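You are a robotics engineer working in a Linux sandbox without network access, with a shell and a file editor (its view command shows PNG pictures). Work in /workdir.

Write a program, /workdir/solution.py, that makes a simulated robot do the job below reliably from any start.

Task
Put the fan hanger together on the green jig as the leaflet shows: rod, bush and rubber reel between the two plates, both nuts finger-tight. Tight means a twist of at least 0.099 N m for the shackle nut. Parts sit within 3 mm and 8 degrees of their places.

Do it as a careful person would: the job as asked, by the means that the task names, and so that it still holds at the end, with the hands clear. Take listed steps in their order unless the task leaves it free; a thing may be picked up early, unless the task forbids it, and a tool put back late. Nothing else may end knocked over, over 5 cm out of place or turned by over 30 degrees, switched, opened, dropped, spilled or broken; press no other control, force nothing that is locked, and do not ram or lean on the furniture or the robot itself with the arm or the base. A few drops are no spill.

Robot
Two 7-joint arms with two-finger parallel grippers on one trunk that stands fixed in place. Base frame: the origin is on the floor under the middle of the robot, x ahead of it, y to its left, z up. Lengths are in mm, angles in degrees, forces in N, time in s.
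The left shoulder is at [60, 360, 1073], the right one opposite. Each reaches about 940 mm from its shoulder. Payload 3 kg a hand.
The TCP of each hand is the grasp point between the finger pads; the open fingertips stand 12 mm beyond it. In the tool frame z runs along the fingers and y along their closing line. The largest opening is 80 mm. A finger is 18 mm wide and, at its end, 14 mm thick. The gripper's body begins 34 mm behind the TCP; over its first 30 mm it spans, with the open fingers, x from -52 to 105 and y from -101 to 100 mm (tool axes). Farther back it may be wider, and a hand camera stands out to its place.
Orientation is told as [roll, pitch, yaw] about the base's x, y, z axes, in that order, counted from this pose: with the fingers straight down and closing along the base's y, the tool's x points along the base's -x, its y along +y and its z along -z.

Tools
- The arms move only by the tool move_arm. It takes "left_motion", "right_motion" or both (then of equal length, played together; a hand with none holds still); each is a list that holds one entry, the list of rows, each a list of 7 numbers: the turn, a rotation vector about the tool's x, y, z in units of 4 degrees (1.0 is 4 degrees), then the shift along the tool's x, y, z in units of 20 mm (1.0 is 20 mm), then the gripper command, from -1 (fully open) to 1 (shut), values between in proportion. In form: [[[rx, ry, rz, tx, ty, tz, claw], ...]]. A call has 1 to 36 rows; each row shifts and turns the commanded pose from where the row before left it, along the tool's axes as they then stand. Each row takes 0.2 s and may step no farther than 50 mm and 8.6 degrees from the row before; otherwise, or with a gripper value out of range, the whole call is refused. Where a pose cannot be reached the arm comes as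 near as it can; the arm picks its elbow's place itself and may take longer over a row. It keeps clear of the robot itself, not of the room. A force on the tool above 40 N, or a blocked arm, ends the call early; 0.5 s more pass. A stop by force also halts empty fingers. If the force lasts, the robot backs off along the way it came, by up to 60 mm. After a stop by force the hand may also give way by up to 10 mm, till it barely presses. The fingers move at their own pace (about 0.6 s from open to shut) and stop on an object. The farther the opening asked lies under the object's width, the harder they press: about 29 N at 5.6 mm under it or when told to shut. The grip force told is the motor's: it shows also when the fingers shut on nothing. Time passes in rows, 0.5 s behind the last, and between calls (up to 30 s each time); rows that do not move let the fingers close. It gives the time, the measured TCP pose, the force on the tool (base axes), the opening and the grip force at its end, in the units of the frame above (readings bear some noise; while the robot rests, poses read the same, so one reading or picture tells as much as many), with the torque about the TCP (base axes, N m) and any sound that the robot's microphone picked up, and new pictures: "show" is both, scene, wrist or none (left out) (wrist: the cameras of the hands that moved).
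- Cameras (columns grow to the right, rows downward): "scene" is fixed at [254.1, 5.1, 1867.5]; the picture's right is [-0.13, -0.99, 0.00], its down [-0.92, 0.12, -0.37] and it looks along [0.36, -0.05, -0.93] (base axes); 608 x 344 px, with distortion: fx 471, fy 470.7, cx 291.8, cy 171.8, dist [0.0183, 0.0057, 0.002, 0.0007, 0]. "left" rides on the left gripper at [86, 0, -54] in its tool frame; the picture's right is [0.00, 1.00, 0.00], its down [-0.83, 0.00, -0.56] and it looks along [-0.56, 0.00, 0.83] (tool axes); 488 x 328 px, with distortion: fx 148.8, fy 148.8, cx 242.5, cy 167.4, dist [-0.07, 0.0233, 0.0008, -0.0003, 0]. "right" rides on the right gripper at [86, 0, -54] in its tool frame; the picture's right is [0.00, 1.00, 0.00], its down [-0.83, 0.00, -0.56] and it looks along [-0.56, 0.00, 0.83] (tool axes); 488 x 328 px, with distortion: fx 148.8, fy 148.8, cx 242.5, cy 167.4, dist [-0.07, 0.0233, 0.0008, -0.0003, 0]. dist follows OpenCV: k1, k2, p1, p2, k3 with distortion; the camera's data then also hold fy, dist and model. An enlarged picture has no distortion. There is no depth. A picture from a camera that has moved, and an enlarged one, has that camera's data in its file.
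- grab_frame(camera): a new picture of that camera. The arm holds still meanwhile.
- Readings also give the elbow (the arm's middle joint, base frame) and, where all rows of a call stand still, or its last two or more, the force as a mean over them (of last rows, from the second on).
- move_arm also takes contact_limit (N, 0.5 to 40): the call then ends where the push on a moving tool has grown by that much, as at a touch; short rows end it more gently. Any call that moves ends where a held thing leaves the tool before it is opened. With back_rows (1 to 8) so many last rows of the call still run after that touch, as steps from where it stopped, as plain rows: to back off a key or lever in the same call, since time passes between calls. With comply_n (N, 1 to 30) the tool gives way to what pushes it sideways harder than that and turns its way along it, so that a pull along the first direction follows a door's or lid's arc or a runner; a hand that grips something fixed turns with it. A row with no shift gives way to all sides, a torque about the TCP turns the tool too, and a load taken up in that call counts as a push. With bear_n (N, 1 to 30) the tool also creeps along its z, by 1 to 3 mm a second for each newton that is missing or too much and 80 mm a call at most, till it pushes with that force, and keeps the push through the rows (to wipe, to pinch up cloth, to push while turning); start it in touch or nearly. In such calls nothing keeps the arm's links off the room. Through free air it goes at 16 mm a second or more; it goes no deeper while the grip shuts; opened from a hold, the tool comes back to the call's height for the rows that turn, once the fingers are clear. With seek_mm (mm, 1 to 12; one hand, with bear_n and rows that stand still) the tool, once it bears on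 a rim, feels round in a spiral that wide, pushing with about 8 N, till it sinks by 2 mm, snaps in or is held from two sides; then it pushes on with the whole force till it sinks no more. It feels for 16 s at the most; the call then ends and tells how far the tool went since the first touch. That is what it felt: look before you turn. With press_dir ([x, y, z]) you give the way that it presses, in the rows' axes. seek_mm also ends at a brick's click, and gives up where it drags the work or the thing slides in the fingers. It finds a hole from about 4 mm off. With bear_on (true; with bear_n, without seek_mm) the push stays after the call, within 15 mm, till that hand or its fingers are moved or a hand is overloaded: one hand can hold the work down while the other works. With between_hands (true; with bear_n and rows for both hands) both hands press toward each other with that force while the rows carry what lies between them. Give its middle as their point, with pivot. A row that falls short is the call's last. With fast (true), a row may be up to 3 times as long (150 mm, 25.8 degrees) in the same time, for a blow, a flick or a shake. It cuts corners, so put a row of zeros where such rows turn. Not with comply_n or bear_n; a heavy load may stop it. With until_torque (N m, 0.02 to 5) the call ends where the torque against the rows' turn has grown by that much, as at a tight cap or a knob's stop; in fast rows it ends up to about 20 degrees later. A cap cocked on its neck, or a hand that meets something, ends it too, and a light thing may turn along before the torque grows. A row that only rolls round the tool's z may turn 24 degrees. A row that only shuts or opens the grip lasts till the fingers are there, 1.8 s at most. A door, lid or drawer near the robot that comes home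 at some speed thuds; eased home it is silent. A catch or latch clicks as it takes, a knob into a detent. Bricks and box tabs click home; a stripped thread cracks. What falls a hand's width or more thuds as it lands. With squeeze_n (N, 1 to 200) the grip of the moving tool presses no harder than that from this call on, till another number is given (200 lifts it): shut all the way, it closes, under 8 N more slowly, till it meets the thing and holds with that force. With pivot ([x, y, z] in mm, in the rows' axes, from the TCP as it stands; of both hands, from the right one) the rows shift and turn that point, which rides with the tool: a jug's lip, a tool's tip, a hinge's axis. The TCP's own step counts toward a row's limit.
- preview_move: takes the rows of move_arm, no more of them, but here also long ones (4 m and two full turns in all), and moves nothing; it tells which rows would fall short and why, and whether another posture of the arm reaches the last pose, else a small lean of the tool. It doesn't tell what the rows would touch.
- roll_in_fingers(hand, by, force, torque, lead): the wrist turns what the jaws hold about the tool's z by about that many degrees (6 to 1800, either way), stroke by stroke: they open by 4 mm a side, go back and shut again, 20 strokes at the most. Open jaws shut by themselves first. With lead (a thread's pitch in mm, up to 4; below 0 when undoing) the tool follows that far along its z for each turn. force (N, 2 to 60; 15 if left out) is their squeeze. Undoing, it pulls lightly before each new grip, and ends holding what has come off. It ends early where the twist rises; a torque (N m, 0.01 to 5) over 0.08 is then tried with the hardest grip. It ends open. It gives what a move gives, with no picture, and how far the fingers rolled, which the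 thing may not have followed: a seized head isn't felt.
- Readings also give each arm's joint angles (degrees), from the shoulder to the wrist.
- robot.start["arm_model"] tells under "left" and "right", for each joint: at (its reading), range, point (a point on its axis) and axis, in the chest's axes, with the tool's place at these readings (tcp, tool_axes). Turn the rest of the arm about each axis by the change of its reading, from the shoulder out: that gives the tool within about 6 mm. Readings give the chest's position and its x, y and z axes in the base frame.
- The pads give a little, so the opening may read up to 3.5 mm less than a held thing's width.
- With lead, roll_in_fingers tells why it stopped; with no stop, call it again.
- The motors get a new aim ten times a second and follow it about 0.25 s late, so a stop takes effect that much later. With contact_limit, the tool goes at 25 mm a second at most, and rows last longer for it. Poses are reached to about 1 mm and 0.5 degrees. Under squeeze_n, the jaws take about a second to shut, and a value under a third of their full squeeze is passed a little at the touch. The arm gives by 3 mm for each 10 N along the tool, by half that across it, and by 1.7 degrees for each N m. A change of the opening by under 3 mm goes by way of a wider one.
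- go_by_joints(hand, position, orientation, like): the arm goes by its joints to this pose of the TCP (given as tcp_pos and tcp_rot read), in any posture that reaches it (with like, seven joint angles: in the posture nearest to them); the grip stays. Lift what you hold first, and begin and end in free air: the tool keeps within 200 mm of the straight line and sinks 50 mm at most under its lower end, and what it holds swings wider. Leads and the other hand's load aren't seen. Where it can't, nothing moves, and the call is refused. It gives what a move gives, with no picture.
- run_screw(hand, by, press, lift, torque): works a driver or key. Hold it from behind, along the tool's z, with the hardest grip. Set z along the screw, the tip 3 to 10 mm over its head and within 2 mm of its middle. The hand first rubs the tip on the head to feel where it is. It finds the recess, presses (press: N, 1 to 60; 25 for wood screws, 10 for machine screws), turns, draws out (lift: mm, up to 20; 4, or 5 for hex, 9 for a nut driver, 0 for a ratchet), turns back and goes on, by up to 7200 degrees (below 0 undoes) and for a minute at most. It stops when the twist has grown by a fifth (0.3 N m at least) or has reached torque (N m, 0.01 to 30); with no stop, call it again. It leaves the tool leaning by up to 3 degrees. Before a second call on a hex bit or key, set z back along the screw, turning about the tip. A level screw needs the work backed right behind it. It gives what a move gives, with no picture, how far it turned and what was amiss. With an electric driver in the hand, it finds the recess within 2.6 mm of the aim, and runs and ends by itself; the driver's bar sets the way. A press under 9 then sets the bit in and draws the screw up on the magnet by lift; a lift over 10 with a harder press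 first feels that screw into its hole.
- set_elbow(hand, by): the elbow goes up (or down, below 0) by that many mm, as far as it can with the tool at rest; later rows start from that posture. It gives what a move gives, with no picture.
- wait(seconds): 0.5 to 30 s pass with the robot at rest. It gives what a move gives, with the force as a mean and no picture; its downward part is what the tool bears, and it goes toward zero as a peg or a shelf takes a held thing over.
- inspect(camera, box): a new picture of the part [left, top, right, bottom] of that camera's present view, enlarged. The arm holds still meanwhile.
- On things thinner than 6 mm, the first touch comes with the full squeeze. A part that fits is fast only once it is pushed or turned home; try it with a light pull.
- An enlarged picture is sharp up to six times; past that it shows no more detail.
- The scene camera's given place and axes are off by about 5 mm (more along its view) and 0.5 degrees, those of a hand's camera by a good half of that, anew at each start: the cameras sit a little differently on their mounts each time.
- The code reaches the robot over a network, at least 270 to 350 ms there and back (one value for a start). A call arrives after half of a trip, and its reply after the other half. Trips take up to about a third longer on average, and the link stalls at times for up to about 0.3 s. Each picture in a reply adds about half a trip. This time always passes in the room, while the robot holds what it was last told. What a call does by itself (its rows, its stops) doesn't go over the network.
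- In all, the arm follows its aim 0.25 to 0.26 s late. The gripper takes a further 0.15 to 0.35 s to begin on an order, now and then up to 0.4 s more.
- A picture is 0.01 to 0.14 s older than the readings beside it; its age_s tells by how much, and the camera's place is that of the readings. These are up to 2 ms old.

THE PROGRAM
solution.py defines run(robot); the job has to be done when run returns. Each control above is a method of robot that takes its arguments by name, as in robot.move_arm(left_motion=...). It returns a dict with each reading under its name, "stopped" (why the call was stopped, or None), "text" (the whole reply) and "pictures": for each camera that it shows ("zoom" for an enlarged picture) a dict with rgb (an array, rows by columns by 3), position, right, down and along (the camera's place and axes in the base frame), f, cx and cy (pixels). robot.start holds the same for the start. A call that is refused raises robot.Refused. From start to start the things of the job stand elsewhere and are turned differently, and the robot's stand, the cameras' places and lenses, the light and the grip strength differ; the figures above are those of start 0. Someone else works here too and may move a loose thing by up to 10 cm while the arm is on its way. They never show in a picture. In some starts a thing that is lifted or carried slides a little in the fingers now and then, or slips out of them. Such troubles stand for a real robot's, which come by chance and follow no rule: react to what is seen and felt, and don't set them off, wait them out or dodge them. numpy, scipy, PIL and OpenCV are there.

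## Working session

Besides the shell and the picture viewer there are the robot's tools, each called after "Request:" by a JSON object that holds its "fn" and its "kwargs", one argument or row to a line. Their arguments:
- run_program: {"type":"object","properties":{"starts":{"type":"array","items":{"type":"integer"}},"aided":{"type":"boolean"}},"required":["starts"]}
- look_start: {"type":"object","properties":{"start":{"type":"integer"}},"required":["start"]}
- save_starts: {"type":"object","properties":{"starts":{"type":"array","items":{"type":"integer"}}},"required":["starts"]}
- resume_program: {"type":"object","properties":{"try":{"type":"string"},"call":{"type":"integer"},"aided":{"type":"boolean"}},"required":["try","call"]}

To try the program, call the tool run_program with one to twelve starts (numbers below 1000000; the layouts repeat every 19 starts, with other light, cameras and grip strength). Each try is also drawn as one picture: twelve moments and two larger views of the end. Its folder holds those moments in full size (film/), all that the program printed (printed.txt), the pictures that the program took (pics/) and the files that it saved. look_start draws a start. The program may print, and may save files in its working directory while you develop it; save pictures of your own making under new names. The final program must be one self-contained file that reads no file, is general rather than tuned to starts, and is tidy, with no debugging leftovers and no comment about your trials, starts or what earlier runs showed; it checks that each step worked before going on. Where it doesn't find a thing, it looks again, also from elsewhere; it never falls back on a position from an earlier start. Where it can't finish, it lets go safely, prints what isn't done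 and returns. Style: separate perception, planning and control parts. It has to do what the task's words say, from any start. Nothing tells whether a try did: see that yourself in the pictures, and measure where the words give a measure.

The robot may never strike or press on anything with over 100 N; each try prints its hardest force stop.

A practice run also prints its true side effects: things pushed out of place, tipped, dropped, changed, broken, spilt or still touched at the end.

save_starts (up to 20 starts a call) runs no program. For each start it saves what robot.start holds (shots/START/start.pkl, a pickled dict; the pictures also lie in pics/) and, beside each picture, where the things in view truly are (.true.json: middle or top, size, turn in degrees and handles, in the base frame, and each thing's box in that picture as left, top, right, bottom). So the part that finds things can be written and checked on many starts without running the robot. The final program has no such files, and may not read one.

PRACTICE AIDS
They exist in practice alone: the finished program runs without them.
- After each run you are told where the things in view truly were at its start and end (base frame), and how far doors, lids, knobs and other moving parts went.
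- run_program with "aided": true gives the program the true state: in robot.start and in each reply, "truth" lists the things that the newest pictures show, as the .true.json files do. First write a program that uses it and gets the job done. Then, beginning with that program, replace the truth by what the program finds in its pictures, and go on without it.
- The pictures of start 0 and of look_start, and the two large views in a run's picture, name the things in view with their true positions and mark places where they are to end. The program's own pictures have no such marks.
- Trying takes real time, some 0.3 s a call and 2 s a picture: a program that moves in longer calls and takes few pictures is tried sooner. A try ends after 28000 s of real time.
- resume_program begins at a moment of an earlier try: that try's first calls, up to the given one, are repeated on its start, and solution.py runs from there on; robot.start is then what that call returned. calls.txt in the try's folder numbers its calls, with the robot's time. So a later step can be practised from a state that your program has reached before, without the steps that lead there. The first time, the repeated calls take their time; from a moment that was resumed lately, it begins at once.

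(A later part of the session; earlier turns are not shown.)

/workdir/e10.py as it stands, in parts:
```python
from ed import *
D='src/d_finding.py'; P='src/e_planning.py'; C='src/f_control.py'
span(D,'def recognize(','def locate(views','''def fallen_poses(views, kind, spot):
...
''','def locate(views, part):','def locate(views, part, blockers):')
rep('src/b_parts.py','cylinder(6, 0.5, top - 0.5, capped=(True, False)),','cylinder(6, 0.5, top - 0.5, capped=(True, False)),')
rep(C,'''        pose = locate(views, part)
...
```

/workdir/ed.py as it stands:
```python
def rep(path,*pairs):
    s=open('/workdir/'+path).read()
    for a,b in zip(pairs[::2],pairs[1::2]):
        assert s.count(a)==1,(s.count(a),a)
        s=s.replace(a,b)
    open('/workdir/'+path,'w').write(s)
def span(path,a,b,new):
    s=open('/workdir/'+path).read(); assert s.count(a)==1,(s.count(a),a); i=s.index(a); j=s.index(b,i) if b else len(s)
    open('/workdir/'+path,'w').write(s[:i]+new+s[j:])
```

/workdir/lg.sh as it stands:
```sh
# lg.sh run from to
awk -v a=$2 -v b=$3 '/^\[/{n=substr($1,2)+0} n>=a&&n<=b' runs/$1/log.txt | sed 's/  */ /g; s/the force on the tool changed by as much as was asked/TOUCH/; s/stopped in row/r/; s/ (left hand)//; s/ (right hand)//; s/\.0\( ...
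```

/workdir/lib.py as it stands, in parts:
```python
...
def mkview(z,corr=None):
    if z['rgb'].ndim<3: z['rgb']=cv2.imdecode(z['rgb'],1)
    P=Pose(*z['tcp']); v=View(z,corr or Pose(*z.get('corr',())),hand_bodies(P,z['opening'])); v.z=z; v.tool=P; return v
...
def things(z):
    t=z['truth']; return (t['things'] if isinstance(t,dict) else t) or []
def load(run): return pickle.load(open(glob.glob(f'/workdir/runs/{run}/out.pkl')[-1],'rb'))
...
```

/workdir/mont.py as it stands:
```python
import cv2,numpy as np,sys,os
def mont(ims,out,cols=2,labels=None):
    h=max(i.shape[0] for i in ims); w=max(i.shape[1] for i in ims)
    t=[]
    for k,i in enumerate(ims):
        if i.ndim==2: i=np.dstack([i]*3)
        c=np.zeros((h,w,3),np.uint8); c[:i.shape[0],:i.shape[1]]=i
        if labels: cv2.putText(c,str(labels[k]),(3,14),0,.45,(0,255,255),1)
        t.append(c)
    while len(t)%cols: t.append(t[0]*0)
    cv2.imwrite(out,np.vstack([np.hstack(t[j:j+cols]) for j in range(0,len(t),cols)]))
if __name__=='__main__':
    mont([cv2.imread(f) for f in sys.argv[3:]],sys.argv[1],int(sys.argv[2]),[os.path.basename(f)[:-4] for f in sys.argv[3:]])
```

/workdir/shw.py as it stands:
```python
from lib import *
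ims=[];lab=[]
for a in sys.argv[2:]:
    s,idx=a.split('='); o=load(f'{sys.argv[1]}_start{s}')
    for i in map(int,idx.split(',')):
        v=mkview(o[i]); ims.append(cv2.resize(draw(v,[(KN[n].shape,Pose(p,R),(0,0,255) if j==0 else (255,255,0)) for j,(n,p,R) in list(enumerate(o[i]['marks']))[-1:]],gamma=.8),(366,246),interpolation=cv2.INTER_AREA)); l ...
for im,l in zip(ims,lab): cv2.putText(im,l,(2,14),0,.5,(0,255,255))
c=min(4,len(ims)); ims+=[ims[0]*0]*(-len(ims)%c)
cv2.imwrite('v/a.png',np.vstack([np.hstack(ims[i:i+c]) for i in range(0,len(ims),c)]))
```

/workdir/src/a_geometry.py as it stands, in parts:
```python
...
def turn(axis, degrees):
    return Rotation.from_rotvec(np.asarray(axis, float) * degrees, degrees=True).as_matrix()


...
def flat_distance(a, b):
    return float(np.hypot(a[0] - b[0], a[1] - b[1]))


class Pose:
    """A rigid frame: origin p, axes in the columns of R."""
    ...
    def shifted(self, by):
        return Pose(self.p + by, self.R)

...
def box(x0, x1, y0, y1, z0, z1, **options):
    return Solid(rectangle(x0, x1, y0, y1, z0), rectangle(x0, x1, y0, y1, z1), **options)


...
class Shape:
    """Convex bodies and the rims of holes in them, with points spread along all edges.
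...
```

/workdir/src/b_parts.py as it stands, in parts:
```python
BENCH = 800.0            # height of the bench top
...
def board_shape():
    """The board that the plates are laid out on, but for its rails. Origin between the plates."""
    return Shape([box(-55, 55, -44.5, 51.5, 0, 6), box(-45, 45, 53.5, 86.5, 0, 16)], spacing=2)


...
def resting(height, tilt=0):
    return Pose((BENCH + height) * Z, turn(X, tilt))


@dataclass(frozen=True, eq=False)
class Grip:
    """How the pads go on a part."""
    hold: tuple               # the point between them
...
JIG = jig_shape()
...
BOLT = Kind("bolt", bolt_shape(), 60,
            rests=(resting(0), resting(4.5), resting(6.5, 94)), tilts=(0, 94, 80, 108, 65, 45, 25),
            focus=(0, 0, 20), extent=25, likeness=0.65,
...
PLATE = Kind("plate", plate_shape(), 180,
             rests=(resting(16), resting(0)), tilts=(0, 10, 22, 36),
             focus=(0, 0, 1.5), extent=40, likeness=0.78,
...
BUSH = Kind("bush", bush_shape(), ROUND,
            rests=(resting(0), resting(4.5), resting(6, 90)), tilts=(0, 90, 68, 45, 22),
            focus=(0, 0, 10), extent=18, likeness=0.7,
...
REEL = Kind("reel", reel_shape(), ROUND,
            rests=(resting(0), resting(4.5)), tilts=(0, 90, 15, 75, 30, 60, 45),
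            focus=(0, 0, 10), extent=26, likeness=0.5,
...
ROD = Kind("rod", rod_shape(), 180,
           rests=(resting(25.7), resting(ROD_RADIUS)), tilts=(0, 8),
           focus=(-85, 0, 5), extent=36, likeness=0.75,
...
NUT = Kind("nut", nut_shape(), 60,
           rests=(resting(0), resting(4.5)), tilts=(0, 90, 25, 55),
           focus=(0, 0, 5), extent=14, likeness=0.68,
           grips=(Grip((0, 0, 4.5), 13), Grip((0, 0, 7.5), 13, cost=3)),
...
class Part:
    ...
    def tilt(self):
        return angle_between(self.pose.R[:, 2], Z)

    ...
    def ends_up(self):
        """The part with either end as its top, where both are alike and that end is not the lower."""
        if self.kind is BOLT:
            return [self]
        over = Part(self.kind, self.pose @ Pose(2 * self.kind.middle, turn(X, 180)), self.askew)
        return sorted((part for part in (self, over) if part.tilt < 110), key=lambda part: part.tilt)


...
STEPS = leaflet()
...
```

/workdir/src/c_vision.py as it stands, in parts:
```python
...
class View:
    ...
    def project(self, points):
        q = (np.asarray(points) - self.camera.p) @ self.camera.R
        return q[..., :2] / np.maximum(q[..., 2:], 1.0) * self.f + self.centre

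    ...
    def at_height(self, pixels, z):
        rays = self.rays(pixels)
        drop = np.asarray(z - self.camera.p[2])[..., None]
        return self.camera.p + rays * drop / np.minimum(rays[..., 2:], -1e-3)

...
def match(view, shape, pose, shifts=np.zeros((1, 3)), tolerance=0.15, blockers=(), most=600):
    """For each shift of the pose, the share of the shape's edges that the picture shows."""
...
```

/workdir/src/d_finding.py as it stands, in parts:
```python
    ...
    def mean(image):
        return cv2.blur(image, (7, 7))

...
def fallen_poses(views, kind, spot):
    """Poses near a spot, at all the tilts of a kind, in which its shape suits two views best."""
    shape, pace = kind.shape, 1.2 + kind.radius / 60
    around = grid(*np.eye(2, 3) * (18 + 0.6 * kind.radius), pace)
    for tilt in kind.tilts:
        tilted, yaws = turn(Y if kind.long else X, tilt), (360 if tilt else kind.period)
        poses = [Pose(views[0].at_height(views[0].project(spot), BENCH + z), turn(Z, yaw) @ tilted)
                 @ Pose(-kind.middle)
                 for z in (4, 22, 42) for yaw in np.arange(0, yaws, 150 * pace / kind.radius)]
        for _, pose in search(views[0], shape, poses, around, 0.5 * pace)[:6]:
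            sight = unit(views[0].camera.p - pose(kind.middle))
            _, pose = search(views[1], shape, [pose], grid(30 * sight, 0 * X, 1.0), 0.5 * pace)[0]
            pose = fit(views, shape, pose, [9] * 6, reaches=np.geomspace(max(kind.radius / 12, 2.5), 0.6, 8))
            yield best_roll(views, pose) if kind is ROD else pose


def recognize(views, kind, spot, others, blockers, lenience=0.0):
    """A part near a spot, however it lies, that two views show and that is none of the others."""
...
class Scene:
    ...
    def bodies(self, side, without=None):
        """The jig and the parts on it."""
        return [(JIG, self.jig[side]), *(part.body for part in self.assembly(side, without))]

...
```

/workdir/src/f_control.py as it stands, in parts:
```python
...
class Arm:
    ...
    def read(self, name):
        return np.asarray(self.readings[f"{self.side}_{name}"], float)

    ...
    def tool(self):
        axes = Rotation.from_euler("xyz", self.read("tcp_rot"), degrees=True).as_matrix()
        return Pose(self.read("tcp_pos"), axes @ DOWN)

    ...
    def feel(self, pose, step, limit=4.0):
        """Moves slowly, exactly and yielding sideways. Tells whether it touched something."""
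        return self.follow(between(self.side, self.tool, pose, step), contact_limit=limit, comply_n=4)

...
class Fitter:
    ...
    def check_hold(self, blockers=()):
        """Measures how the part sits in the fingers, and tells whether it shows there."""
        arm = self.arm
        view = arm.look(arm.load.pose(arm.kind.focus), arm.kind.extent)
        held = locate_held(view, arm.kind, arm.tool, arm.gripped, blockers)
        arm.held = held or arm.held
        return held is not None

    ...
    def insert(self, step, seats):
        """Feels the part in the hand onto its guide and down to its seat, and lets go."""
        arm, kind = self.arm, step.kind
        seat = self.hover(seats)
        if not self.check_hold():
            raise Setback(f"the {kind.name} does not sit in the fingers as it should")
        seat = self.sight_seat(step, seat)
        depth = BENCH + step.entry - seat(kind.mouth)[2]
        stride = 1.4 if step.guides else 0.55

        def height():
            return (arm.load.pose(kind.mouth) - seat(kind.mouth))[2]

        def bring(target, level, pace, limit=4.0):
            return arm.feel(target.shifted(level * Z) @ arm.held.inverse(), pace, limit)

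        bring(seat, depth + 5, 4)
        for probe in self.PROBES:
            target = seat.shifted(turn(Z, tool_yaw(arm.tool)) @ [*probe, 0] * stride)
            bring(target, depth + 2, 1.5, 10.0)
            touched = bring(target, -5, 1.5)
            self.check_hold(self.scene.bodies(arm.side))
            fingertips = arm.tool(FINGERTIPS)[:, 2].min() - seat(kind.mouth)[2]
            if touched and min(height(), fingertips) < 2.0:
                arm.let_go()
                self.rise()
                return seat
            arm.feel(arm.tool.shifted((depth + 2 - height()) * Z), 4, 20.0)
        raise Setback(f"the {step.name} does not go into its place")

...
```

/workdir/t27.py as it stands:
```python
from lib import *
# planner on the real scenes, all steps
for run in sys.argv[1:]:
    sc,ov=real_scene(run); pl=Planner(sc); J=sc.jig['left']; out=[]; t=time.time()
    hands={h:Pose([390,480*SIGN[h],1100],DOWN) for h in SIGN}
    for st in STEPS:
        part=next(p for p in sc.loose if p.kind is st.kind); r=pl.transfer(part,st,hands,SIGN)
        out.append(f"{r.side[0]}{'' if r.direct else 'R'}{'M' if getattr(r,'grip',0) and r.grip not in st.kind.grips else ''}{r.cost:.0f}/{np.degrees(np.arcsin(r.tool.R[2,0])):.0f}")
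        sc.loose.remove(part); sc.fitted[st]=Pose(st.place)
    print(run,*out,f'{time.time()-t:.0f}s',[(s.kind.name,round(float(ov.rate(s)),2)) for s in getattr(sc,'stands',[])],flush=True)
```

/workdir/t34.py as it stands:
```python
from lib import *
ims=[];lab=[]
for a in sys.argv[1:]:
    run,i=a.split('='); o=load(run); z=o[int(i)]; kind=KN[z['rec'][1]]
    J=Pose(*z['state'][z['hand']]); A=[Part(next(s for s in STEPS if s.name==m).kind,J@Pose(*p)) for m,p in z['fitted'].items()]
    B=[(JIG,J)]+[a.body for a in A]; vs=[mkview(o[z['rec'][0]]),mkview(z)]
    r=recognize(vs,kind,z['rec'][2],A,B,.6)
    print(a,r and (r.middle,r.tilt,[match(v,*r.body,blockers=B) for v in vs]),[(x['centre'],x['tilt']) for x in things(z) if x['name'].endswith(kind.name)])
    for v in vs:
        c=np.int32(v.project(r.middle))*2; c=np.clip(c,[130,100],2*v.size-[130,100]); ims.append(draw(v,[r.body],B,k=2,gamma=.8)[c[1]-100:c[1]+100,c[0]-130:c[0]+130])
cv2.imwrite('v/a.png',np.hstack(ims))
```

```bash
cd /workdir && sh lg.sh 021_start128 115 320 180 | grep -v "feel.*\] $\| jig \| grip [1-9]\|changes\| plan.*NONE" | head -90
```

```text
[115 267s p49] DROP plate 7 10
[117 272s p49] let go, mouth [790.47 124.36 872.4 ]
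[118 273s p49] SETBACK the plate is not in the fingers
[119 275s p49] LOOK FOR plate [790. 125. 825.] [704. 287. 817.] [791. 124. 813.]
[128 285s p56] recognize 25s plate [766. 108. 810.] NONE [([766, 128, 813], -85, 180), ([659, 290, 817], -94, 0)]
[129 285s p57] recognize 27s plate [643. -19. 810.] NONE [([766, 128, 813], -85, 180), ([659, 290, 817], -94, 0)]
[130 285s p58] recognize 25s plate [826. 150. 810.] NONE [([766, 128, 813], -85, 180), ([659, 290, 817], -94, 0)]
[131 285s p59] recognize 26s plate [790. 125. 825.] NONE [([766, 128, 813], -85, 180), ([659, 290, 817], -94, 0)]
[132 285s p60] recognize 25s plate [704. 287. 817.] NONE [([766, 128, 813], -85, 180), ([659, 290, 817], -94, 0)]
[140 422s p66] recognize 26s plate [763. 146. 810.] NONE [([766, 128, 813], -85, 180), ([659, 290, 817], -94, 0)]
[141 422s p67] recognize 26s plate [643. -17. 810.] NONE [([766, 128, 813], -85, 180), ([659, 290, 817], -94, 0)]
[142 422s p68] recognize 25s plate [708. 290. 810.] NONE [([766, 128, 813], -85, 180), ([659, 290, 817], -94, 0)]
[143 422s p69] recognize 27s plate [790. 125. 825.] NONE [([766, 128, 813], -85, 180), ([659, 290, 817], -94, 0)]
[149 534s p73] recognize 27s plate [765. 105. 810.] NONE [([766, 128, 813], -85, 180), ([659, 290, 817], -94, 0)]
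[150 534s p74] recognize 28s plate [829. 149. 810.] NONE [([766, 128, 813], -85, 180), ([659, 290, 817], -94, 0)]
[155 597s p77] recognize 18s plate [763. 145. 810.] [768.72 128.95 809.26][3.2 3.4 -84. ] tilt 5 [0.85, 0.81] truth-est [-2.6 -0.9 2.2] yaw -85.0 tilt 180
[156 597s p78] fitted outer bolt NONE [([772, 99, 819], 89, 90), ([810, 149, 816], 89, 90)]
[158 619s p79] fitted outer bolt NONE [([772, 99, 819], 89, 90), ([810, 149, 816], 89, 90)]
[160 623s p80] fitted outer bolt NONE [([772, 99, 819], 89, 90), ([810, 149, 816], 89, 90)]
[162 629s p81] fitted outer bolt NONE [([772, 99, 819], 89, 90), ([810, 149, 816], 89, 90)]
[162 629s p81] SETBACK the outer bolt is not seen in its place
[163 631s p81] LOOK FOR bolt [792. 151. 825.] [791. 151. 831.] [791. 150. 807.]
[171 641s p87] recognize 15s bolt [824. 148. 810.] [789.73 150.68 815.43][89.8 -12. 89.4] tilt 90 [0.76, 0.74] truth-est [-1.9 -1.4 0.5] yaw 89.0 tilt 90
[172 641s p88] fitted inner bolt NONE [([772, 99, 819], 89, 90), ([810, 149, 816], 89, 90)]
[174 660s p89] fitted inner bolt NONE [([772, 99, 819], 89, 90), ([810, 149, 816], 89, 90)]
[176 664s p90] fitted inner bolt NONE [([772, 99, 819], 89, 90), ([810, 149, 816], 89, 90)]
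[178 670s p91] fitted inner bolt NONE [([772, 99, 819], 89, 90), ([810, 149, 816], 89, 90)]
[178 670s p91] SETBACK the inner bolt is not seen in its place
[179 672s p91] LOOK FOR bolt [790. 99. 825.] [791. 99. 829.] [791. 150. 807.]
[188 682s p98] recognize 14s bolt [639. -20. 810.] NONE [([772, 99, 819], 89, 90), ([810, 149, 816], 89, 90)]
[189 682s p99] recognize 14s bolt [626. -111. 810.] NONE [([772, 99, 819], 89, 90), ([810, 149, 816], 89, 90)]
[190 682s p100] recognize 14s bolt [650. -126. 810.] NONE [([772, 99, 819], 89, 90), ([810, 149, 816], 89, 90)]
[191 682s p101] recognize 15s bolt [790. 99. 825.] [795.24 99.66 818.64][90.1 44.7 -90.8] tilt 90 [0.72, 0.73] truth-est [-1.1 -1. 0.4] yaw 89.0 tilt 90
[191 682s p101] STEP outer bolt
[191 682s p101] plan 2.8s bolt left relay [620. -40. 800.99] cost 90 [822.7 150.3 824.3] yaw -1 lean 0 
[193 748s p102] locate bolt [788.43 150.07 815.43][89.8 -12. 89.2] moved [-1.3 -0.61 0. ] [0.79] truth-est [-0.6 -0.7 0.5] yaw 89.0 tilt 90
[193 748s p102] plan 2.5s bolt left relay [620. -40. 800.99] cost 88 [821.4 149.6 824.3] yaw -1 lean 0 
[196 755s p103] locate bolt [788.46 150.01 815.48][89.7 -12.5 89.1] moved [0.02 -0.05 0.05] [0.82] truth-est [-0.6 -0.6 0.4] yaw 89.0 tilt 90
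[199 760s p103] grip 0.0 6.4 20.8 jump [0. 0. -0.1] F [0.1 -0.3 -0.4]
[201 766s p103] hover [622.6 -50.6 882.6] yaw -80 lean 0 o 6.4
[202 766s p104] held bolt d [-0.09 0.57 -0.26] [0.57 0.12 -0.02] [0.81] truth-est [-0.2 0.7 0.7] yaw 11.0 tilt 90
[204 774s p104] feel [621.4 -51.3 815.7] yaw -80 lean 0 err [-0. -0.5 11.2] F [0.6 -0.4 -0.2] TOUCH
[204 774s p104] let go, mouth [616.12 -18.66 806.33]
[206 777s p104] plan 2.8s bolt right relay [620. -120. 800.99] cost 48 [622.6 -54.8 814.4] yaw -260 lean -10 
[209 792s p105] locate bolt [616.7 -18.5 807.14][90. -12. 8.8] moved [0.54 -0.31 0. ] [0.58] truth-est [0.9 0.4 -2.1] yaw 16.0 tilt 94
[209 792s p105] plan 1.3s bolt right relay [620. -120. 800.99] cost 43 [622.4 -55.3 814.4] yaw -261 lean -10 
[212 799s p106] locate bolt [616.73 -18.14 806.96][92.4 -3.6 8.6] moved [0.03 0.37 -0.18] [0.64] truth-est [0.9 0. -1. ] yaw 16.0 tilt 94
[214 804s p106] feel [624.5 -55.4 817.4] yaw -261 lean -12 err [1. -0.4 4.9] F [0.4 -0.3 1. ] TOUCH
[216 806s p106] feel [620.9 -55.5 817.1] yaw -261 lean -12 err [0.3 -0. 4.1] F [0.4 0. 0.3] TOUCH
[218 809s p106] feel [626.7 -54.6 817.6] yaw -261 lean -12 err [0.4 -0. 5.5] F [0.3 -0.6 0.5] TOUCH
[219 810s p106] grip 0.0 6.5 21.0 jump [-0.1 -0.1 0. ] F [-0.4 -0.2 -0.9]
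[222 823s p106] hover [618.3 -126.9 907. ] yaw -102 lean 72 o 6.4
[223 823s p107] held bolt d [-0.09 -0.35 5.08] [0.39 0.08 -0.19] [0.74] truth-est [1. -0.4 -5.4] yaw 120.0 tilt 10
[225 830s p107] feel [619.4 -127. 839.6] yaw -102 lean 72 err [0.4 0.4 17.1] F [-0.2 0.6 0.3] TOUCH
[225 830s p107] let go, mouth [620.57 -119.27 806.18]
[227 834s p107] plan 0.5s bolt left direct cost 8 [620. -120. 837.] yaw -30 lean 0 
[230 847s p108] locate bolt [622.09 -119.87 800. ][-0. -0. 119.2] moved [2.09 0.13 0. ] [0.87] truth-est [-1.1 -0.1 -0.2] yaw 120.0 tilt 0
[230 847s p108] plan 0.2s bolt left direct cost 1 [622.1 -119.9 837. ] yaw -31 lean 0 
[233 851s p109] locate bolt [621.91 -120.15 799.71][-0. -0. 119.] moved [-0.18 -0.28 -0.29] [0.81] truth-est [-0.9 0.2 0.1] yaw 120.0 tilt 0
[236 857s p109] grip 0.0 7.1 21.4 jump [0. 0. 0.1] F [0.6 -0.9 0. ]
[238 863s p109] hover [790.1 150.6 903.5] yaw -60 lean 0 o 7.1
[239 863s p110] held bolt d [-0.09 0.33 -0.32] [0.32 0.22 0.14] [0.78] truth-est [-0.4 0.7 0.7] yaw 91.0 tilt 0
[243 872s p111] feel [790.2 151. 844.4] yaw -60 lean -1 err [-0.2 0.1 4.7] F [0.2 0.1 0.2] TOUCH
[244 872s p112] held bolt d [-0.06 0.53 -0.16] [0.32 0.13 0.6 ] [0.51] truth-est [-0.8 0.3 0.6] yaw 90.0 tilt 1
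[244 872s p112] let go, mouth [790.86 150.56 807.25]
[247 876s p113] fitted outer bolt [-52.17 0.07 7.3 ][-0.2 -0.2 -179.6] d [-0.17 0.07 -0.1 ] [0.7] truth-est [-0.7 0.3 0.5] yaw 90.0 tilt 0
[247 876s p113] STEP inner bolt
[247 876s p113] plan 2.7s bolt left relay [628. -48. 801.01] cost 53 [758. 100.2 828.8] yaw -1 lean -10 
[249 882s p114] locate bolt [794.88 98.99 818.64][90.1 44.7 -91. ] moved [-0.35 -0.67 -0. ] [0.67] truth-est [-0.7 -0.4 0.4] yaw 89.0 tilt 90
[249 882s p114] plan 2.2s bolt left relay [628. -48. 801.01] cost 52 [757.7 99.7 828.8] yaw -1 lean -10 
[252 890s p115] locate bolt [795.01 98.76 818.26][90.5 44. -90.7] moved [0.12 -0.23 -0.38] [0.65] truth-est [-0.9 -0.2 0.9] yaw 89.0 tilt 90
[255 895s p115] grip 0.0 6.8 21.3 jump [0. 0.1 0. ] F [0.4 -0.2 0. ]
[258 909s p115] SHORT left [624.9 -44.6 923.6] yaw -225 lean 71 want [623.9 -43.9 906.6] yaw -225 lean 72 218.3140817615752 -148.0970791174342 [-40.6 98.6 80.3 112.4 -163.7 30.4 -1
[258 909s p115] SETBACK the left arm fell short
[260 918s p115] hover [625.5 -32.7 885.2] yaw -81 lean -10 o 6.8
[261 918s p116] held bolt d [-0. 0.14 -0.06] [0. 0.08 -0.43] [0.84] truth-est [-0.3 0.8 0.8] yaw 10.0 tilt 90
[263 926s p116] feel [625.9 -32.8 817.5] yaw -80 lean -10 err [1. 0.2 11.2] F [0.2 0.1 1.1] TOUCH
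[263 926s p116] let go, mouth [632.87 -69.63 806.47]
[266 931s p116] STEP inner bolt
[266 931s p116] plan 0.5s plate left relay [636. -136. 800.] cost 44 [768.2 128.7 821.7] yaw -84 lean 0 
[268 934s p117] locate plate [767.53 126.31 809.26][-3.2 -3.4 94.3] moved [-1.19 -2.64 0. ] [0.78] truth-est [-0.5 1.8 2.2] yaw -85.0 tilt 180
[268 934s p117] plan 0.3s plate left relay [636. -136. 800.] cost 41 [767. 126.1 821.7] yaw -86 lean 0 
[271 940s p118] locate plate [767.25 126.62 808.48][-0.7 -1.6 94.5] moved [-0.28 0.31 -0.79] [0.61] truth-est [-0.2 1.4 3. ] yaw -85.0 tilt 180
[273 944s p118] feel [767.9 126.8 823.7] yaw -85 lean -2 err [0.7 -0.1 2.7] F [0.9 0. 1.4] TOUCH
[275 946s p118] SETBACK the fingers met something beside the plate
[276 948s p118] LOOK FOR plate [767. 128. 825.] [767. 127. 810.] [791. 99. 807.]
[285 958s p125] recognize 19s plate [768. 110. 810.] [768.27 128.85 811.92][-1.8 0.2 94.7] tilt 2 [0.96, 0.93] truth-est [-1.2 -0.9 -0.4] yaw -85.0 tilt 180
[286 958s p126] fitted outer bolt [-53.19 0.52 7.68][-0.3 -0.2 -179.5] d [-1.03 0.45 0.37] [0.72] truth-est [-1.1 -0.7 0.2] yaw 90.0 tilt 0
[286 958s p126] STEP inner bolt
[286 958s p126] plan 0.4s plate left relay [636. -136. 800.] cost 37 [768.2 128.9 824.4] yaw -265 lean 0 
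```

```bash
cd /workdir && cat > t35.py <<'E'
from lib import *
# collect recognitions: cases with a true stray part near the spot
out=[]
for run in sorted(glob.glob('runs/019_*')+glob.glob('runs/02*_*')):
    run=os.path.basename(run)
    if 'recognize' not in open(f'runs/{run}/log.txt').read(): continue
    o=load(run)
    for i,z in enumerate(o):
        if 'rec' not in z: continue
        kind=KN[z['rec'][1]]; J=Pose(*z['state'][z['hand']]); A=[Part(next(s for s in STEPS if s.name==m).kind,J@Pose(*p)) for m,p in z['fitted'].items()]
        tr=[x for x in things(z) if x['name'].endswith(kind.name) and not any(np.linalg.norm(a.middle-x['centre'])<4 for a in A)]
        near=[x for x in tr if flat_distance(x['centre'],z['rec'][2])<15+.6*kind.radius]
        found=[Part(kind,Pose(p,R)).middle for n,p,R in z['marks']]
        ok=bool(found) and any(np.linalg.norm(x['centre']-found[0])<5 for x in tr)
        out.append(dict(run=run,i=i,kind=kind.name,z=z,z0=o[z['rec'][0]],near=[(x['centre'],x['tilt']) for x in near],all=[x['centre'] for x in tr],ok=ok))
pickle.dump(out,open('recs.pkl','wb'))
for k in KN:
    c=[r for r in out if r['kind']==k]; print(k,len(c),'near',sum(bool(r['near']) for r in c),'ok',sum(r['ok'] for r in c),[(r['run'][1:3]+r['run'][9:],r['i'],r['near'][0][0][2],r['near'][0][1]) for r in c if r['near'] and not r['ok']])
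E
python3 t35.py
```

```text
rod 14 near 12 ok 13 []
plate 99 near 59 ok 48 [('21126', 49, 850.0, 37), ('21126', 51, 850.0, 37), ('21126', 58, 850.0, 37), ('21126', 61, 850.0, 37), ('21126', 65, 850.0, 37), ('21126', 68, 850.0, 37), ('21126', 71, 850.0, 37), ('21126', 74, 850.0, 37), ('21126', 77, 850.0, 37), ('21128', 56, 813.0, 180), ('21128', 59, 813.0, 180), ('21128', 66, 813.0, 180), ('21128', 69, 813.0, 180), ('21128', 73, 813.0, 180), ('21128', 159, 801.0, 180)]
reel 26 near 12 ok 12 []
nut 76 near 26 ok 25 [('21124', 124, 846.0, 90), ('21124', 129, 846.0, 90)]
bush 77 near 19 ok 16 [('20114', 80, 826.0, 0), ('20114', 106, 826.0, 0), ('20121', 84, 818.0, 90), ('21129', 68, 826.0, 0)]
bolt 55 near 40 ok 38 [('20111', 84, 816.0, 90), ('20111', 87, 816.0, 90)]
```

```bash
cd /workdir && python3 shw.py 021 126=49,51,58,61 128=56,59,66,159
```

```text
(no output)
```

View /workdir/v/a.png

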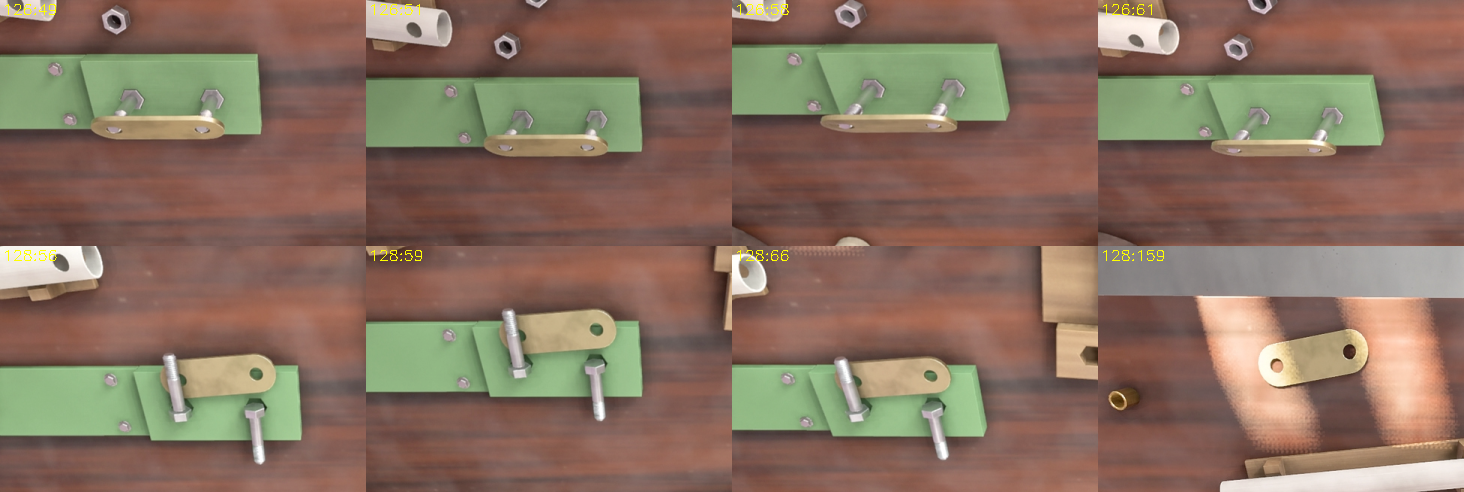

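```bash
cd /workdir && sh lg.sh 021_start128 286 390 180 | grep -v "feel.*\] $\| jig \| grip [1-9]\| plan.*NONE" | head -60; sh lg.sh 021_start129 156 210 180 | grep -v "feel.*\] $\| jig \| grip [1-9]\| plan.*NONE"
```

```text
[286 958s p126] fitted outer bolt [-53.19 0.52 7.68][-0.3 -0.2 -179.5] d [-1.03 0.45 0.37] [0.72] truth-est [-1.1 -0.7 0.2] yaw 90.0 tilt 0
[286 958s p126] STEP inner bolt
[286 958s p126] plan 0.4s plate left relay [636. -136. 800.] cost 37 [768.2 128.9 824.4] yaw -265 lean 0 
[288 983s p127] locate plate [767.27 127.83 811.92][1.8 -0.2 -85.2] moved [-1. -1.02 -0. ] [0.96] truth-est [-0.2 0.2 -0.4] yaw -85.0 tilt 180
[288 983s p127] plan 0.5s plate left relay [636. -136. 800.] cost 34 [767.2 127.8 824.4] yaw -265 lean 0 
[291 989s p128] locate plate [767.31 127.91 811.73][0.1 -0.1 -85.1] moved [0.03 0.08 -0.19] [0.95] truth-est [-0.3 0.1 -0.2] yaw -85.0 tilt 180
[293 993s p128] feel [767.6 128.6 825.1] yaw -265 lean -0 err [0. 0.7 0.9] F [0.1 0. 0.7] TOUCH
[294 994s p128] grip 0.0 25.3 20.9 jump [0. 0. -0.1] F [0.2 -0.1 0.4]
[296 1003s p128] hover [635.9 -136.3 879.6] yaw -80 lean -0 o 25.3
[297 1003s p129] held plate d [0.04 0.28 0.19] [0.02 -0.2 -0.03] [0.92] truth-est [-0.4 -0.4 -0. ] yaw 100.0 tilt 180
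[299 1010s p129] feel [635.6 -136.7 813.1] yaw -80 lean 0 err [0.1 0. 12. ] F [-0.4 0.5 0. ] TOUCH
[299 1010s p129] let go, mouth [636.11 -135.93 800.03]
[301 1014s p129] plan 2.0s bolt left relay [604. 0. 801.01] cost 44 [625.4 -33.2 814.4] yaw -80 lean -10 
[303 1018s p130] locate bolt [629.87 -68.83 807.25][90. 45. -175.4] moved [-1.98 0.98 0. ] [0.53] truth-est [-1.1 -1.2 -2.2] yaw 2.0 tilt 94
[303 1018s p130] plan 0.8s bolt left relay [604. 0. 801.01] cost 44 [626.9 -31.8 814.4] yaw -85 lean -10 
[306 1025s p131] locate bolt NONE [629.87 -68.83 807.25][90. 45. -175.4] [([627, -48, 805], 2, 94), ([790, 151, 830], 90, 0)]
[306 1025s p131] SETBACK the bolt is not where it was seen
[307 1028s p131] LOOK FOR bolt [627. -32. 825.] [628. -47. 807.] [791. 99. 807.]
[310 1040s p132] changes [630. -36.] [629. -62.] [642. -199.]
[316 1044s p137] recognize 15s bolt [630. -36. 810.] [631.13 -68.36 807.28][93. 1.5 -171.3] tilt 93 [0.78, 0.74] truth-est [-0.8 -1.5 -1.1] yaw 2.0 tilt 94
[317 1044s p138] fitted outer bolt [-52.5 1.55 8.01][ 0.1 -0.1 -177.4] d [0.69 1.02 0.33] [0.7] truth-est [-2.3 -0.5 -0.2] yaw 90.0 tilt 0
[317 1044s p138] STEP inner bolt
[317 1044s p138] plan 4.6s bolt right relay [604. 0. 800.92] cost 78 [626.2 -35.8 813.4] yaw -261 lean 0 
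[319 1070s p139] locate bolt [630.2 -69.19 807.28][93. 1.5 -171.3] moved [-0.93 -0.83 -0. ] [0.81] truth-est [0.1 -0.7 -1.1] yaw 2.0 tilt 94
[319 1070s p139] plan 2.8s bolt right relay [604. 0. 800.92] cost 74 [625.3 -36.6 813.4] yaw -261 lean 0 
[322 1078s p140] locate bolt [630.2 -69.25 806.68][93.8 0.4 -171.5] moved [0. -0.06 -0.6 ] [0.83] truth-est [0.1 -0.6 -0.2] yaw 2.0 tilt 94
[325 1084s p140] grip 0.0 6.5 21.5 jump [0. 0. 0.] F [-0.2 -0.6 0.5]
[327 1088s p140] hover [599.7 8.5 882.4] yaw -240 lean -3 o 6.5
[328 1088s p141] held bolt d [-0.05 -0.14 -0. ] [0.4 -0.11 -0.27] [0.83] truth-est [0.3 -0.3 -0.1] yaw 30.0 tilt 90
[330 1096s p141] feel [599.1 8.4 814.4] yaw -240 lean -3 err [0.2 0.3 11.6] F [-0.3 0.6 0.7] TOUCH
[330 1096s p141] let go, mouth [615.3 -18.9 806.24]
[332 1100s p141] plan 2.0s bolt right relay [644. -48. 800.92] cost 35 [597.2 11.8 815.8] yaw -240 lean 45 
[334 1105s p142] locate bolt [615.5 -18.67 806.59][90. 1.5 -150. ] moved [0.42 0.51 -0. ] [0.71] truth-est [-0.4 -0.5 -1.6] yaw 24.0 tilt 94
[334 1105s p142] plan 1.5s bolt right relay [644. -48. 800.92] cost 35 [597.6 12.4 815.8] yaw -240 lean 45 
[337 1112s p143] locate bolt [615.46 -18.7 806.59][90.4 1.4 -149.9] moved [-0.03 -0.03 -0. ] [0.72] truth-est [-0.3 -0.5 -1.4] yaw 24.0 tilt 94
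[340 1117s p143] grip 0.0 6.7 21.3 jump [0. -0.3 0.2] F [-0.5 0.5 -0.6]
[342 1125s p143] hover [641.6 -52.4 905.9] yaw 52 lean -37 o 6.7
[343 1125s p144] held bolt d [0. 0.21 -0.07] [0.38 1.86 2.92] [0.67] truth-est [0.6 -0. -0.6] yaw 21.0 tilt 12
[345 1133s p144] feel [639.9 -52.4 838. ] yaw 49 lean -39 err [-0.5 -0.3 12.1] F [-0.2 -0.4 0.2] TOUCH
[345 1133s p144] let go, mouth [643.43 -48.22 801.04]
[347 1137s p144] plan 0.7s bolt left direct cost 8 [644. -48. 837.] yaw -70 lean 0 
[350 1149s p145] locate bolt [644.11 -48.95 800. ][-0. -0. 78.6] moved [0.11 -0.95 0. ] [0.79] truth-est [-1.1 -0.1 -0.2] yaw 19.0 tilt 0
[350 1149s p145] plan 0.2s bolt left direct cost 1 [644.1 -48.9 837. ] yaw -71 lean 0 
[353 1154s p146] locate bolt [643.8 -48.82 800. ][-0. -0. 77.9] moved [-0.31 0.13 -0. ] [0.74] truth-est [-0.8 -0.2 -0.1] yaw 19.0 tilt 0
[356 1159s p146] grip 0.0 7.2 20.7 jump [0. 0.1 0. ] F [0.8 0.9 -0.8]
[358 1164s p146] hover [790.7 98.9 904. ] yaw -61 lean -0 o 7.2
[359 1164s p147] held bolt d [-0.02 0.14 0.07] [0.12 -0.46 0.92] [0.75] truth-est [0.4 -0.4 0.5] yaw 31.0 tilt 0
[363 1173s p148] feel [790.9 97.8 844.4] yaw -61 lean 1 err [-0. -0.1 5.4] F [-1. 0. 0.7] TOUCH
[364 1173s p149] held bolt d [-0.08 0.54 -0.37] [0.04 -0.17 0.93] [0.53] truth-est [0. -0.6 0.5] yaw 30.0 tilt 1
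[364 1173s p149] let go, mouth [790.8 98.82 807.33]
[367 1177s p150] fitted inner bolt [-0.31 0.17 7.5 ][-0.2 -0.2 179.8] d [-0.31 0.17 0.1 ] [0.67] truth-est [-0.7 0.2 0.3] yaw 30.0 tilt 0
[367 1177s p150] STEP lower plate
[367 1177s p150] plan 0.1s plate left direct cost 12 [636. -136. 812.7] yaw -80 lean 0 
[369 1181s p151] locate plate [636.26 -135.58 800. ][-0. -0. 100.] moved [0.26 0.42 -0. ] [0.94] truth-est [-0.3 -0.4 -0.5] yaw 100.0 tilt 180
[369 1181s p151] plan 0.1s plate left direct cost 10 [636.3 -135.6 812.7] yaw -80 lean 0 
[372 1186s p152] locate plate NONE [636.26 -135.58 800. ][-0. -0. 100.] [([625, -87, 801], 100, 180), ([659, 290, 817], -94, 0)]
[372 1186s p152] SETBACK the plate is not where it was seen
[373 1189s p152] LOOK FOR plate [636. -135. 825.] [636. -136. 801.] [791. 125. 813.]
[376 1200s p153] changes [635. -107.] [619. -70.] [591. -223.]
[383 1206s p159] recognize 26s plate [635. -107. 810.] NONE [([625, -87, 801], 100, 180), ([659, 290, 817], -94, 0)]
[156 379s p58] SETBACK the bush is not in the fingers
[157 380s p58] LOOK FOR bush [641. 100. 825.] [630. -263. 810.] [641. 100. 816.]
[160 392s p59] changes [707. -130.] [772. 1.] [660. 259.]
[167 397s p65] recognize 7s bush [707. -130. 810.] NONE [([640, 100, 826], -15, 0)]
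[168 397s p66] recognize 7s bush [772. 1. 810.] NONE [([640, 100, 826], -15, 0)]
[169 397s p67] recognize 6s bush [660. 259. 810.] NONE [([640, 100, 826], -15, 0)]
[170 397s p68] recognize 6s bush [641. 100. 825.] [663.47 130.6 805.71][85.4 -1.6 -2.8] tilt 85 [0.85, 0.83] truth-est [-22.9 -20.2 19.4] yaw -15.0 tilt 0
[170 397s p68] STEP bush
[170 397s p68] plan 14.9s bush left relay [529.5 176. 806. ] cost 240 [663. 121.5 821.6] yaw 87 lean 45 ((0, 0, 15), 0, -6)
[172 445s p69] locate bush NONE [662.4 109.7 807.39][-94.6 -1.6 -2.8] [([640, 100, 826], -15, 0)]
[172 445s p69] SETBACK the bush is not where it was seen
[173 447s p69] LOOK FOR bush [664. 139. 825.] [663. 120. 807.] [640. 100. 816.]
[175 453s p70] changes [712. -126.] [771. 1.] [660. 259.]
[183 459s p77] recognize 6s bush [712. -126. 810.] NONE [([640, 100, 826], -15, 0)]
[184 459s p78] recognize 6s bush [771. 1. 810.] NONE [([640, 100, 826], -15, 0)]
[185 459s p79] recognize 6s bush [660. 259. 810.] NONE [([640, 100, 826], -15, 0)]
[186 459s p80] recognize 5s bush [664. 139. 825.] [664.35 130.78 804.8 ][85.7 -2. -3.1] tilt 86 [0.89, 0.88] truth-est [-23.8 -20.3 20.4] yaw -15.0 tilt 0
[186 459s p80] STEP bush
[186 459s p80] plan 17.0s bush left relay [529.5 176. 806. ] cost 259 [664.2 128.8 818.6] yaw -93 lean 30 ((0, 0, 15), 0, -6)
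[188 507s p81] locate bush NONE [663.15 109.87 806.35][-94.3 -2. -3.1] [([640, 100, 826], -15, 0)]
[188 507s p81] SETBACK the bush is not where it was seen
[189 509s p81] LOOK FOR bush [661. 81. 825.] [664. 120. 806.] [640. 100. 816.]
[191 515s p82] changes [544. -173.] [698. -137.] [530. -189.]
[199 520s p89] recognize 6s bush [544. -173. 810.] NONE [([640, 100, 826], -15, 0)]
[200 520s p90] recognize 7s bush [698. -137. 810.] NONE [([640, 100, 826], -15, 0)]
[201 520s p91] recognize 6s bush [530. -189. 810.] NONE [([640, 100, 826], -15, 0)]
[202 520s p92] recognize 6s bush [661. 81. 825.] [640.53 100.12 816.49][0.1 0.6 3.9] tilt 1 [0.76, 0.72] truth-est [-0.6 -0.1 -1. ] yaw -15.0 tilt 0
[202 520s p92] STEP bush
[202 520s p92] plan 14.2s bush left direct cost 27 [640.7 100.1 835.5] yaw -56 lean 0 
[204 566s p93] locate bush [640.06 99.66 816.49][0.4 -0.4 123.9] moved [-0.47 -0.47 -0. ] [0.78] truth-est [-0.2 0.4 -1. ] yaw -15.0 tilt 0
[204 566s p93] plan 14.3s bush left direct cost 25 [640.2 99.6 835.5] yaw -41 lean 0 
[207 585s p94] locate bush [641.1 99.63 814.2 ][-0.5 0.9 138.9] moved [1.04 -0.03 -2.29] [0.59] truth-est [-0.9 0.3 1.3] yaw -15.0 tilt 0
[209 588s p95] fitted bush [-52.02 -0.13 15.58][0.2 0. 45. ] d [-0.02 -0.13 -0.12] [0.67] truth-est [-0.2 -0. -0.1] yaw -15.0 tilt 0
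[209 588s p95] STEP reel
[209 588s p95] plan 0.3s reel right direct cost 18 [696.9 -228.6 814. ] yaw 60 lean 0 
```

```bash
cd /workdir && cp -r src old/src_021 && python3 - <<'E'
from ed import *
rep('src/b_parts.py',
'''    """The board that the plates are laid out on, but for its rails. Origin between the plates."""
    return Shape([box(-55, 55, -44.5, 51.5, 0, 6), box(-45, 45, 53.5, 86.5, 0, 16)], spacing=2)
''','''    """The board on whose two rails the plates are laid out. Origin between the plates."""
    return Shape([box(-55, 55, -44.5, 51.5, 0, 6), box(-45, 45, 53.5, 86.5, 0, 16)], spacing=2,
                 rough=[box(x - 2, x + 2, -39, 40, 6, 15.5) for x in (-14.5, 14.5)])
''',
'''    return Pose((BENCH + height) * Z, turn(X, tilt))
''','''    return Pose((BENCH + height) * Z, turn(X, tilt))


def tilts(axis, *angles):
    return tuple(turn(axis, angle) for angle in angles)
''',
'tilts=(0, 94, 80, 108, 65, 45, 25),','tilts=tilts(X, 0, 94, 80, 108, 65, 45, 25),',
'tilts=(0, 10, 22, 36),','tilts=tilts(Y, 0, 10, 22, 36) + tilts(X, 20, 38, 65),',
'tilts=(0, 90, 68, 45, 22),','tilts=tilts(X, 0, 90, 68, 45, 22),',
'tilts=(0, 90, 15, 75, 30, 60, 45),','tilts=tilts(X, 0, 90, 15, 75, 30, 60, 45),',
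'tilts=(0, 8),','tilts=tilts(Y, 0, 8),',
'tilts=(0, 90, 25, 55),','tilts=tilts(X, 0, 90, 25, 55),',
'likeness=0.68,','likeness=0.58,')
rep('src/d_finding.py',
'''        tilted, yaws = turn(Y if kind.long else X, tilt), (360 if tilt else kind.period)
        poses = [Pose(views[0].at_height(views[0].project(spot), BENCH + z), turn(Z, yaw) @ tilted)
''','''        yaws = kind.period if tilt[2, 2] > 0.999 else 360
        poses = [Pose(views[0].at_height(views[0].project(spot), BENCH + z), turn(Z, yaw) @ tilt)
''')
rep('src/f_control.py',
'''            self.check_hold(self.scene.bodies(arm.side))
''','''            shown = self.check_hold(self.scene.bodies(arm.side))
''',
'''            arm.feel(arm.tool.shifted((depth + 2 - height()) * Z), 4, 20.0)
''','''            arm.feel(arm.tool.shifted((depth + (2 if shown else 18) - height()) * Z), 4, 20.0)
            if not shown:
                self.check_hold()
''')
E
cat > t36.py <<'E'
from lib import *
# scores of best hypotheses over recorded recognitions (recs.pkl); args: kind, filter (all|miss), part k of n
kind=KN[sys.argv[1]]; object.__setattr__(kind,'likeness',0.3); T=[];F=[];M=[]
R=[r for r in pickle.load(open('recs.pkl','rb')) if r['kind']==kind.name and (sys.argv[2]=='all' or r['near'] and not r['ok'])][int(sys.argv[3])::int(sys.argv[4])]
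t=time.time()
for c in R:
    z=c['z']; J=Pose(*z['state'][z['hand']]); A=[Part(next(s for s in STEPS if s.name==m).kind,J@Pose(*p)) for m,p in z['fitted'].items()]
    B=[(JIG,J)]+[a.body for a in A]; vs=[mkview(c['z0']),mkview(z)]
    r=recognize(vs,kind,z['rec'][2],A,B)
    s=max(np.mean([match(v,*e.body,blockers=B) for v in vs]) for e in r.ends_up()) if r else 0
    ok=r and any(np.linalg.norm(x-r.middle)<5 for x in c['all'])
    (T if ok else F).append(f"{s:.2f}{'' if not r or r.tilt<15 else '/%d'%r.tilt}")
    if not ok and c['near']: M.append((c['run'],c['i'],round(float(s),2)))
print(kind.name,'true',*sorted(T),'false',*sorted(F)[::-1][:8],'missed',M,(time.time()-t)/len(R))
E
(OMP_NUM_THREADS=1 python3 t36.py plate miss 0 2 & OMP_NUM_THREADS=1 python3 t36.py plate miss 1 2; wait)
```

```text
plate true 0.74 0.75 0.76 0.80/36 0.82/36 0.83/36 0.83/36 false missed [] 46.89895715032305
plate true 0.75 0.76 0.76 0.80/36 0.81/36 0.82/36 0.82/36 0.84/36 false missed [] 45.06452104449272
```

```bash
cd /workdir && sed -i "s/(sys.argv\[2\]=='all' or r\['near'\] and not r\['ok'\])/(sys.argv[2]=='all' or (bool(r['near'])==(sys.argv[2]=='miss') and not r['ok']))/" t36.py && (OMP_NUM_THREADS=1 python3 t36.py plate none 0 3 & OMP_NUM_THREADS=1 python3 t36.py plate none 1 3; wait)
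```

```text
plate true false 0.89/62 0.80/70 0.65/65 0.65/20 0.59/48 0.58/46 0.56/43 0.53/69 missed [] 46.337606171766915
plate true 0.87 0.89 0.92 false 0.76/61 0.75/21 0.73/71 0.63/64 0.62/65 0.62/23 0.60/27 0.59/56 missed [] 47.63645911216736
```

```bash
cd /workdir && sed -i 's/tilts(X, 20, 38, 65)/tilts(X, 20, 38)/' src/b_parts.py && sed -i "s|append(f\"{s:.2f}{'' if not r or r.tilt<15 else '/%d'%r.tilt}\")|append(f\"{s:.2f}{'' if not r or r.tilt<15 else '/%d'%r.tilt}\"+('' if ok or s<.68 else f\"@{c['run']}={c['i']}\"))|" t36.py && (OMP_NUM_THREADS=1 python3 t36.py plate none 0 3 & OMP_NUM_THREADS=1 python3 t36.py plate none 1 3; wait)
```

```text
plate true 0.87 0.89 0.92 false 0.75/21@019_start100=127 0.62/23 0.60/27 0.56/49 0.56/48 0.55 0.51 0.44 missed [] 37.63812460501989
plate true false 0.65/20 0.59/48 0.58/46 0.58/23 0.56/43 0.51/16 0.51 0.50 missed [] 37.882222374280296
```

```bash
cd /workdir && python3 t34.py 019_start100=127; (OMP_NUM_THREADS=1 python3 t27.py $(cat R1.txt) >p1.txt & OMP_NUM_THREADS=1 python3 t27.py $(cat R2.txt) > p2.txt; wait); cat p1.txt p2.txt | cut -d'[' -f1; echo; cut -d'[' -f1 plan_before.txt
```

```text
019_start100=127 (array([788.66,  21.66, 833.95]), 21.209251149253483, [array([0.72]), array([0.78])]) [([791.0, 73.0, 814.0], 0), ([759.0, 141.0, 807.0], 28)]
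017_start0 l4/0 l5/0 l29/0 l20/0 l50/38 l7/0 l26/0 l12/0 l12/0 6s 
017_start2 l6/0 l7/0 l28/0 r17/0 r7/0 l7/0 l27/0 l14/0 l18/0 8s 
017_start7 lR49/-20 l4/0 l30/0 r17/0 r31/-23 l8/0 l27/0 l13/0 l12/0 11s 
017_start9 r6/0 l7/0 l28/0 r16/0 r5/0 l8/0 l27/0 l13/0 l20/0 8s 
017_start14 l6/0 l6/0 l30/0 l29/-10 rR10/0 l21/0 l27/0 l18/0 l12/0 10s 
018_start1 l6/0 l6/0 l30/0 r17/0 r32/30 l8/0 l27/0 l13/0 l12/0 6s 
018_start3 l4/0 l7/0 l28/0 r37/-20 r7/0 l7/0 l27/0 l12/0 l12/0 9s 
018_start4 r14/-10 l27/-23 r46/-20 r31/-10 r19/-10 r11/0 l41/-23 r20/-10 r17/0 11s 
018_start5 l21/-20 l14/-10 l30/0 l32/10 rR12/0 r23/10 l29/0 l13/0 l21/-10 7s 
018_start6 l4/0 l4/0 l31/0 r17/0 r32/30 l8/0 l27/0 l16/0 l13/0 9s 
018_start8 l7/0 l30/30 l30/0 l39/-20 r37/-23 r22/10 l30/0 l13/0 l16/0 9s 
018_start10 l7/0 r7/0 l29/0 r24/0 r25/10 r16/0 l28/0 l13/0 l19/0 6s 
018_start11 l5/0 l6/0 l29/0 l36/-20 l17/-10 l21/0 l28/0 l13/0 l18/0 9s 
018_start12 r5/0 r7/0 l30/0 r19/0 r9/0 r11/0 l29/0 l35/-20 r21/-10 6s 
018_start13 l5/0 l5/0 l28/0 l20/0 r22/-10 l7/0 l27/0 l12/0 l20/0 7s 
018_start15 l6/0 l6/0 l30/0 r18/0 r38/38 l7/0 l26/0 l13/0 r13/0 7s 
018_start18 l4/0 l5/0 l29/0 l20/0 r26/10 l6/0 l26/0 l12/0 l18/0 11s 

017_start0 l4/0 l5/0 l27/0 l20/0 l50/38 l7/0 l12/0 l12/0 l12/0 7s 
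017_start2 l6/0 l7/0 l23/0 r17/0 r7/0 l7/0 l22/0 l14/0 l18/0 7s 
017_start7 lR81/-20 l4/0 l27/0 r17/0 r31/-23 l8/0 l13/0 l13/0 l12/0 12s 
017_start9 r6/0 l7/0 l23/0 r16/0 r5/0 l8/0 l20/0 l13/0 l20/0 9s 
017_start14 l6/0 l6/0 l26/0 l29/-10 rR42/0 l29/0 l13/0 l13/0 l12/0 15s 
018_start1 l6/0 l6/0 l27/0 r17/0 r32/30 l8/0 l13/0 l13/0 l12/0 8s 
018_start3 l4/0 l7/0 l23/0 r37/-20 r7/0 l14/0 l22/0 l12/0 l12/0 10s 
018_start4 r14/-10 l27/-23 r41/-20 r31/-10 r19/-10 r11/0 l34/-23 r20/-10 r17/0 12s 
018_start5 l21/-20 l14/-10 l25/0 l36/-10 rR43/0 r27/10 l23/0 l13/0 l21/-10 11s 
018_start6 l4/0 l4/0 l29/0 r17/0 r32/30 l8/0 l13/0 l16/0 l13/0 11s 
018_start8 l7/0 l30/30 l25/0 r46/-23 r37/-23 r27/10 l24/0 l13/0 l16/0 10s 
018_start10 l7/0 r7/0 l23/0 r24/0 r25/10 r16/0 l23/0 l13/0 l19/0 5s 
018_start11 l5/0 l6/0 l24/0 l37/-20 l17/-10 l27/0 l19/0 l13/0 l24/0 11s 
018_start12 r5/0 r7/0 l25/0 r16/0 r9/0 r11/0 l23/0 l38/-10 r21/-10 6s 
018_start13 l5/0 l5/0 l23/0 l20/0 r22/-10 l7/0 l20/0 l12/0 l68/10 8s 
018_start15 l6/0 l6/0 l27/0 r18/0 r38/38 l7/0 l13/0 l13/0 r13/0 7s 
018_start18 l4/0 l5/0 l26/0 l20/0 r26/10 l6/0 l12/0 l12/0 l18/0 11s 
```

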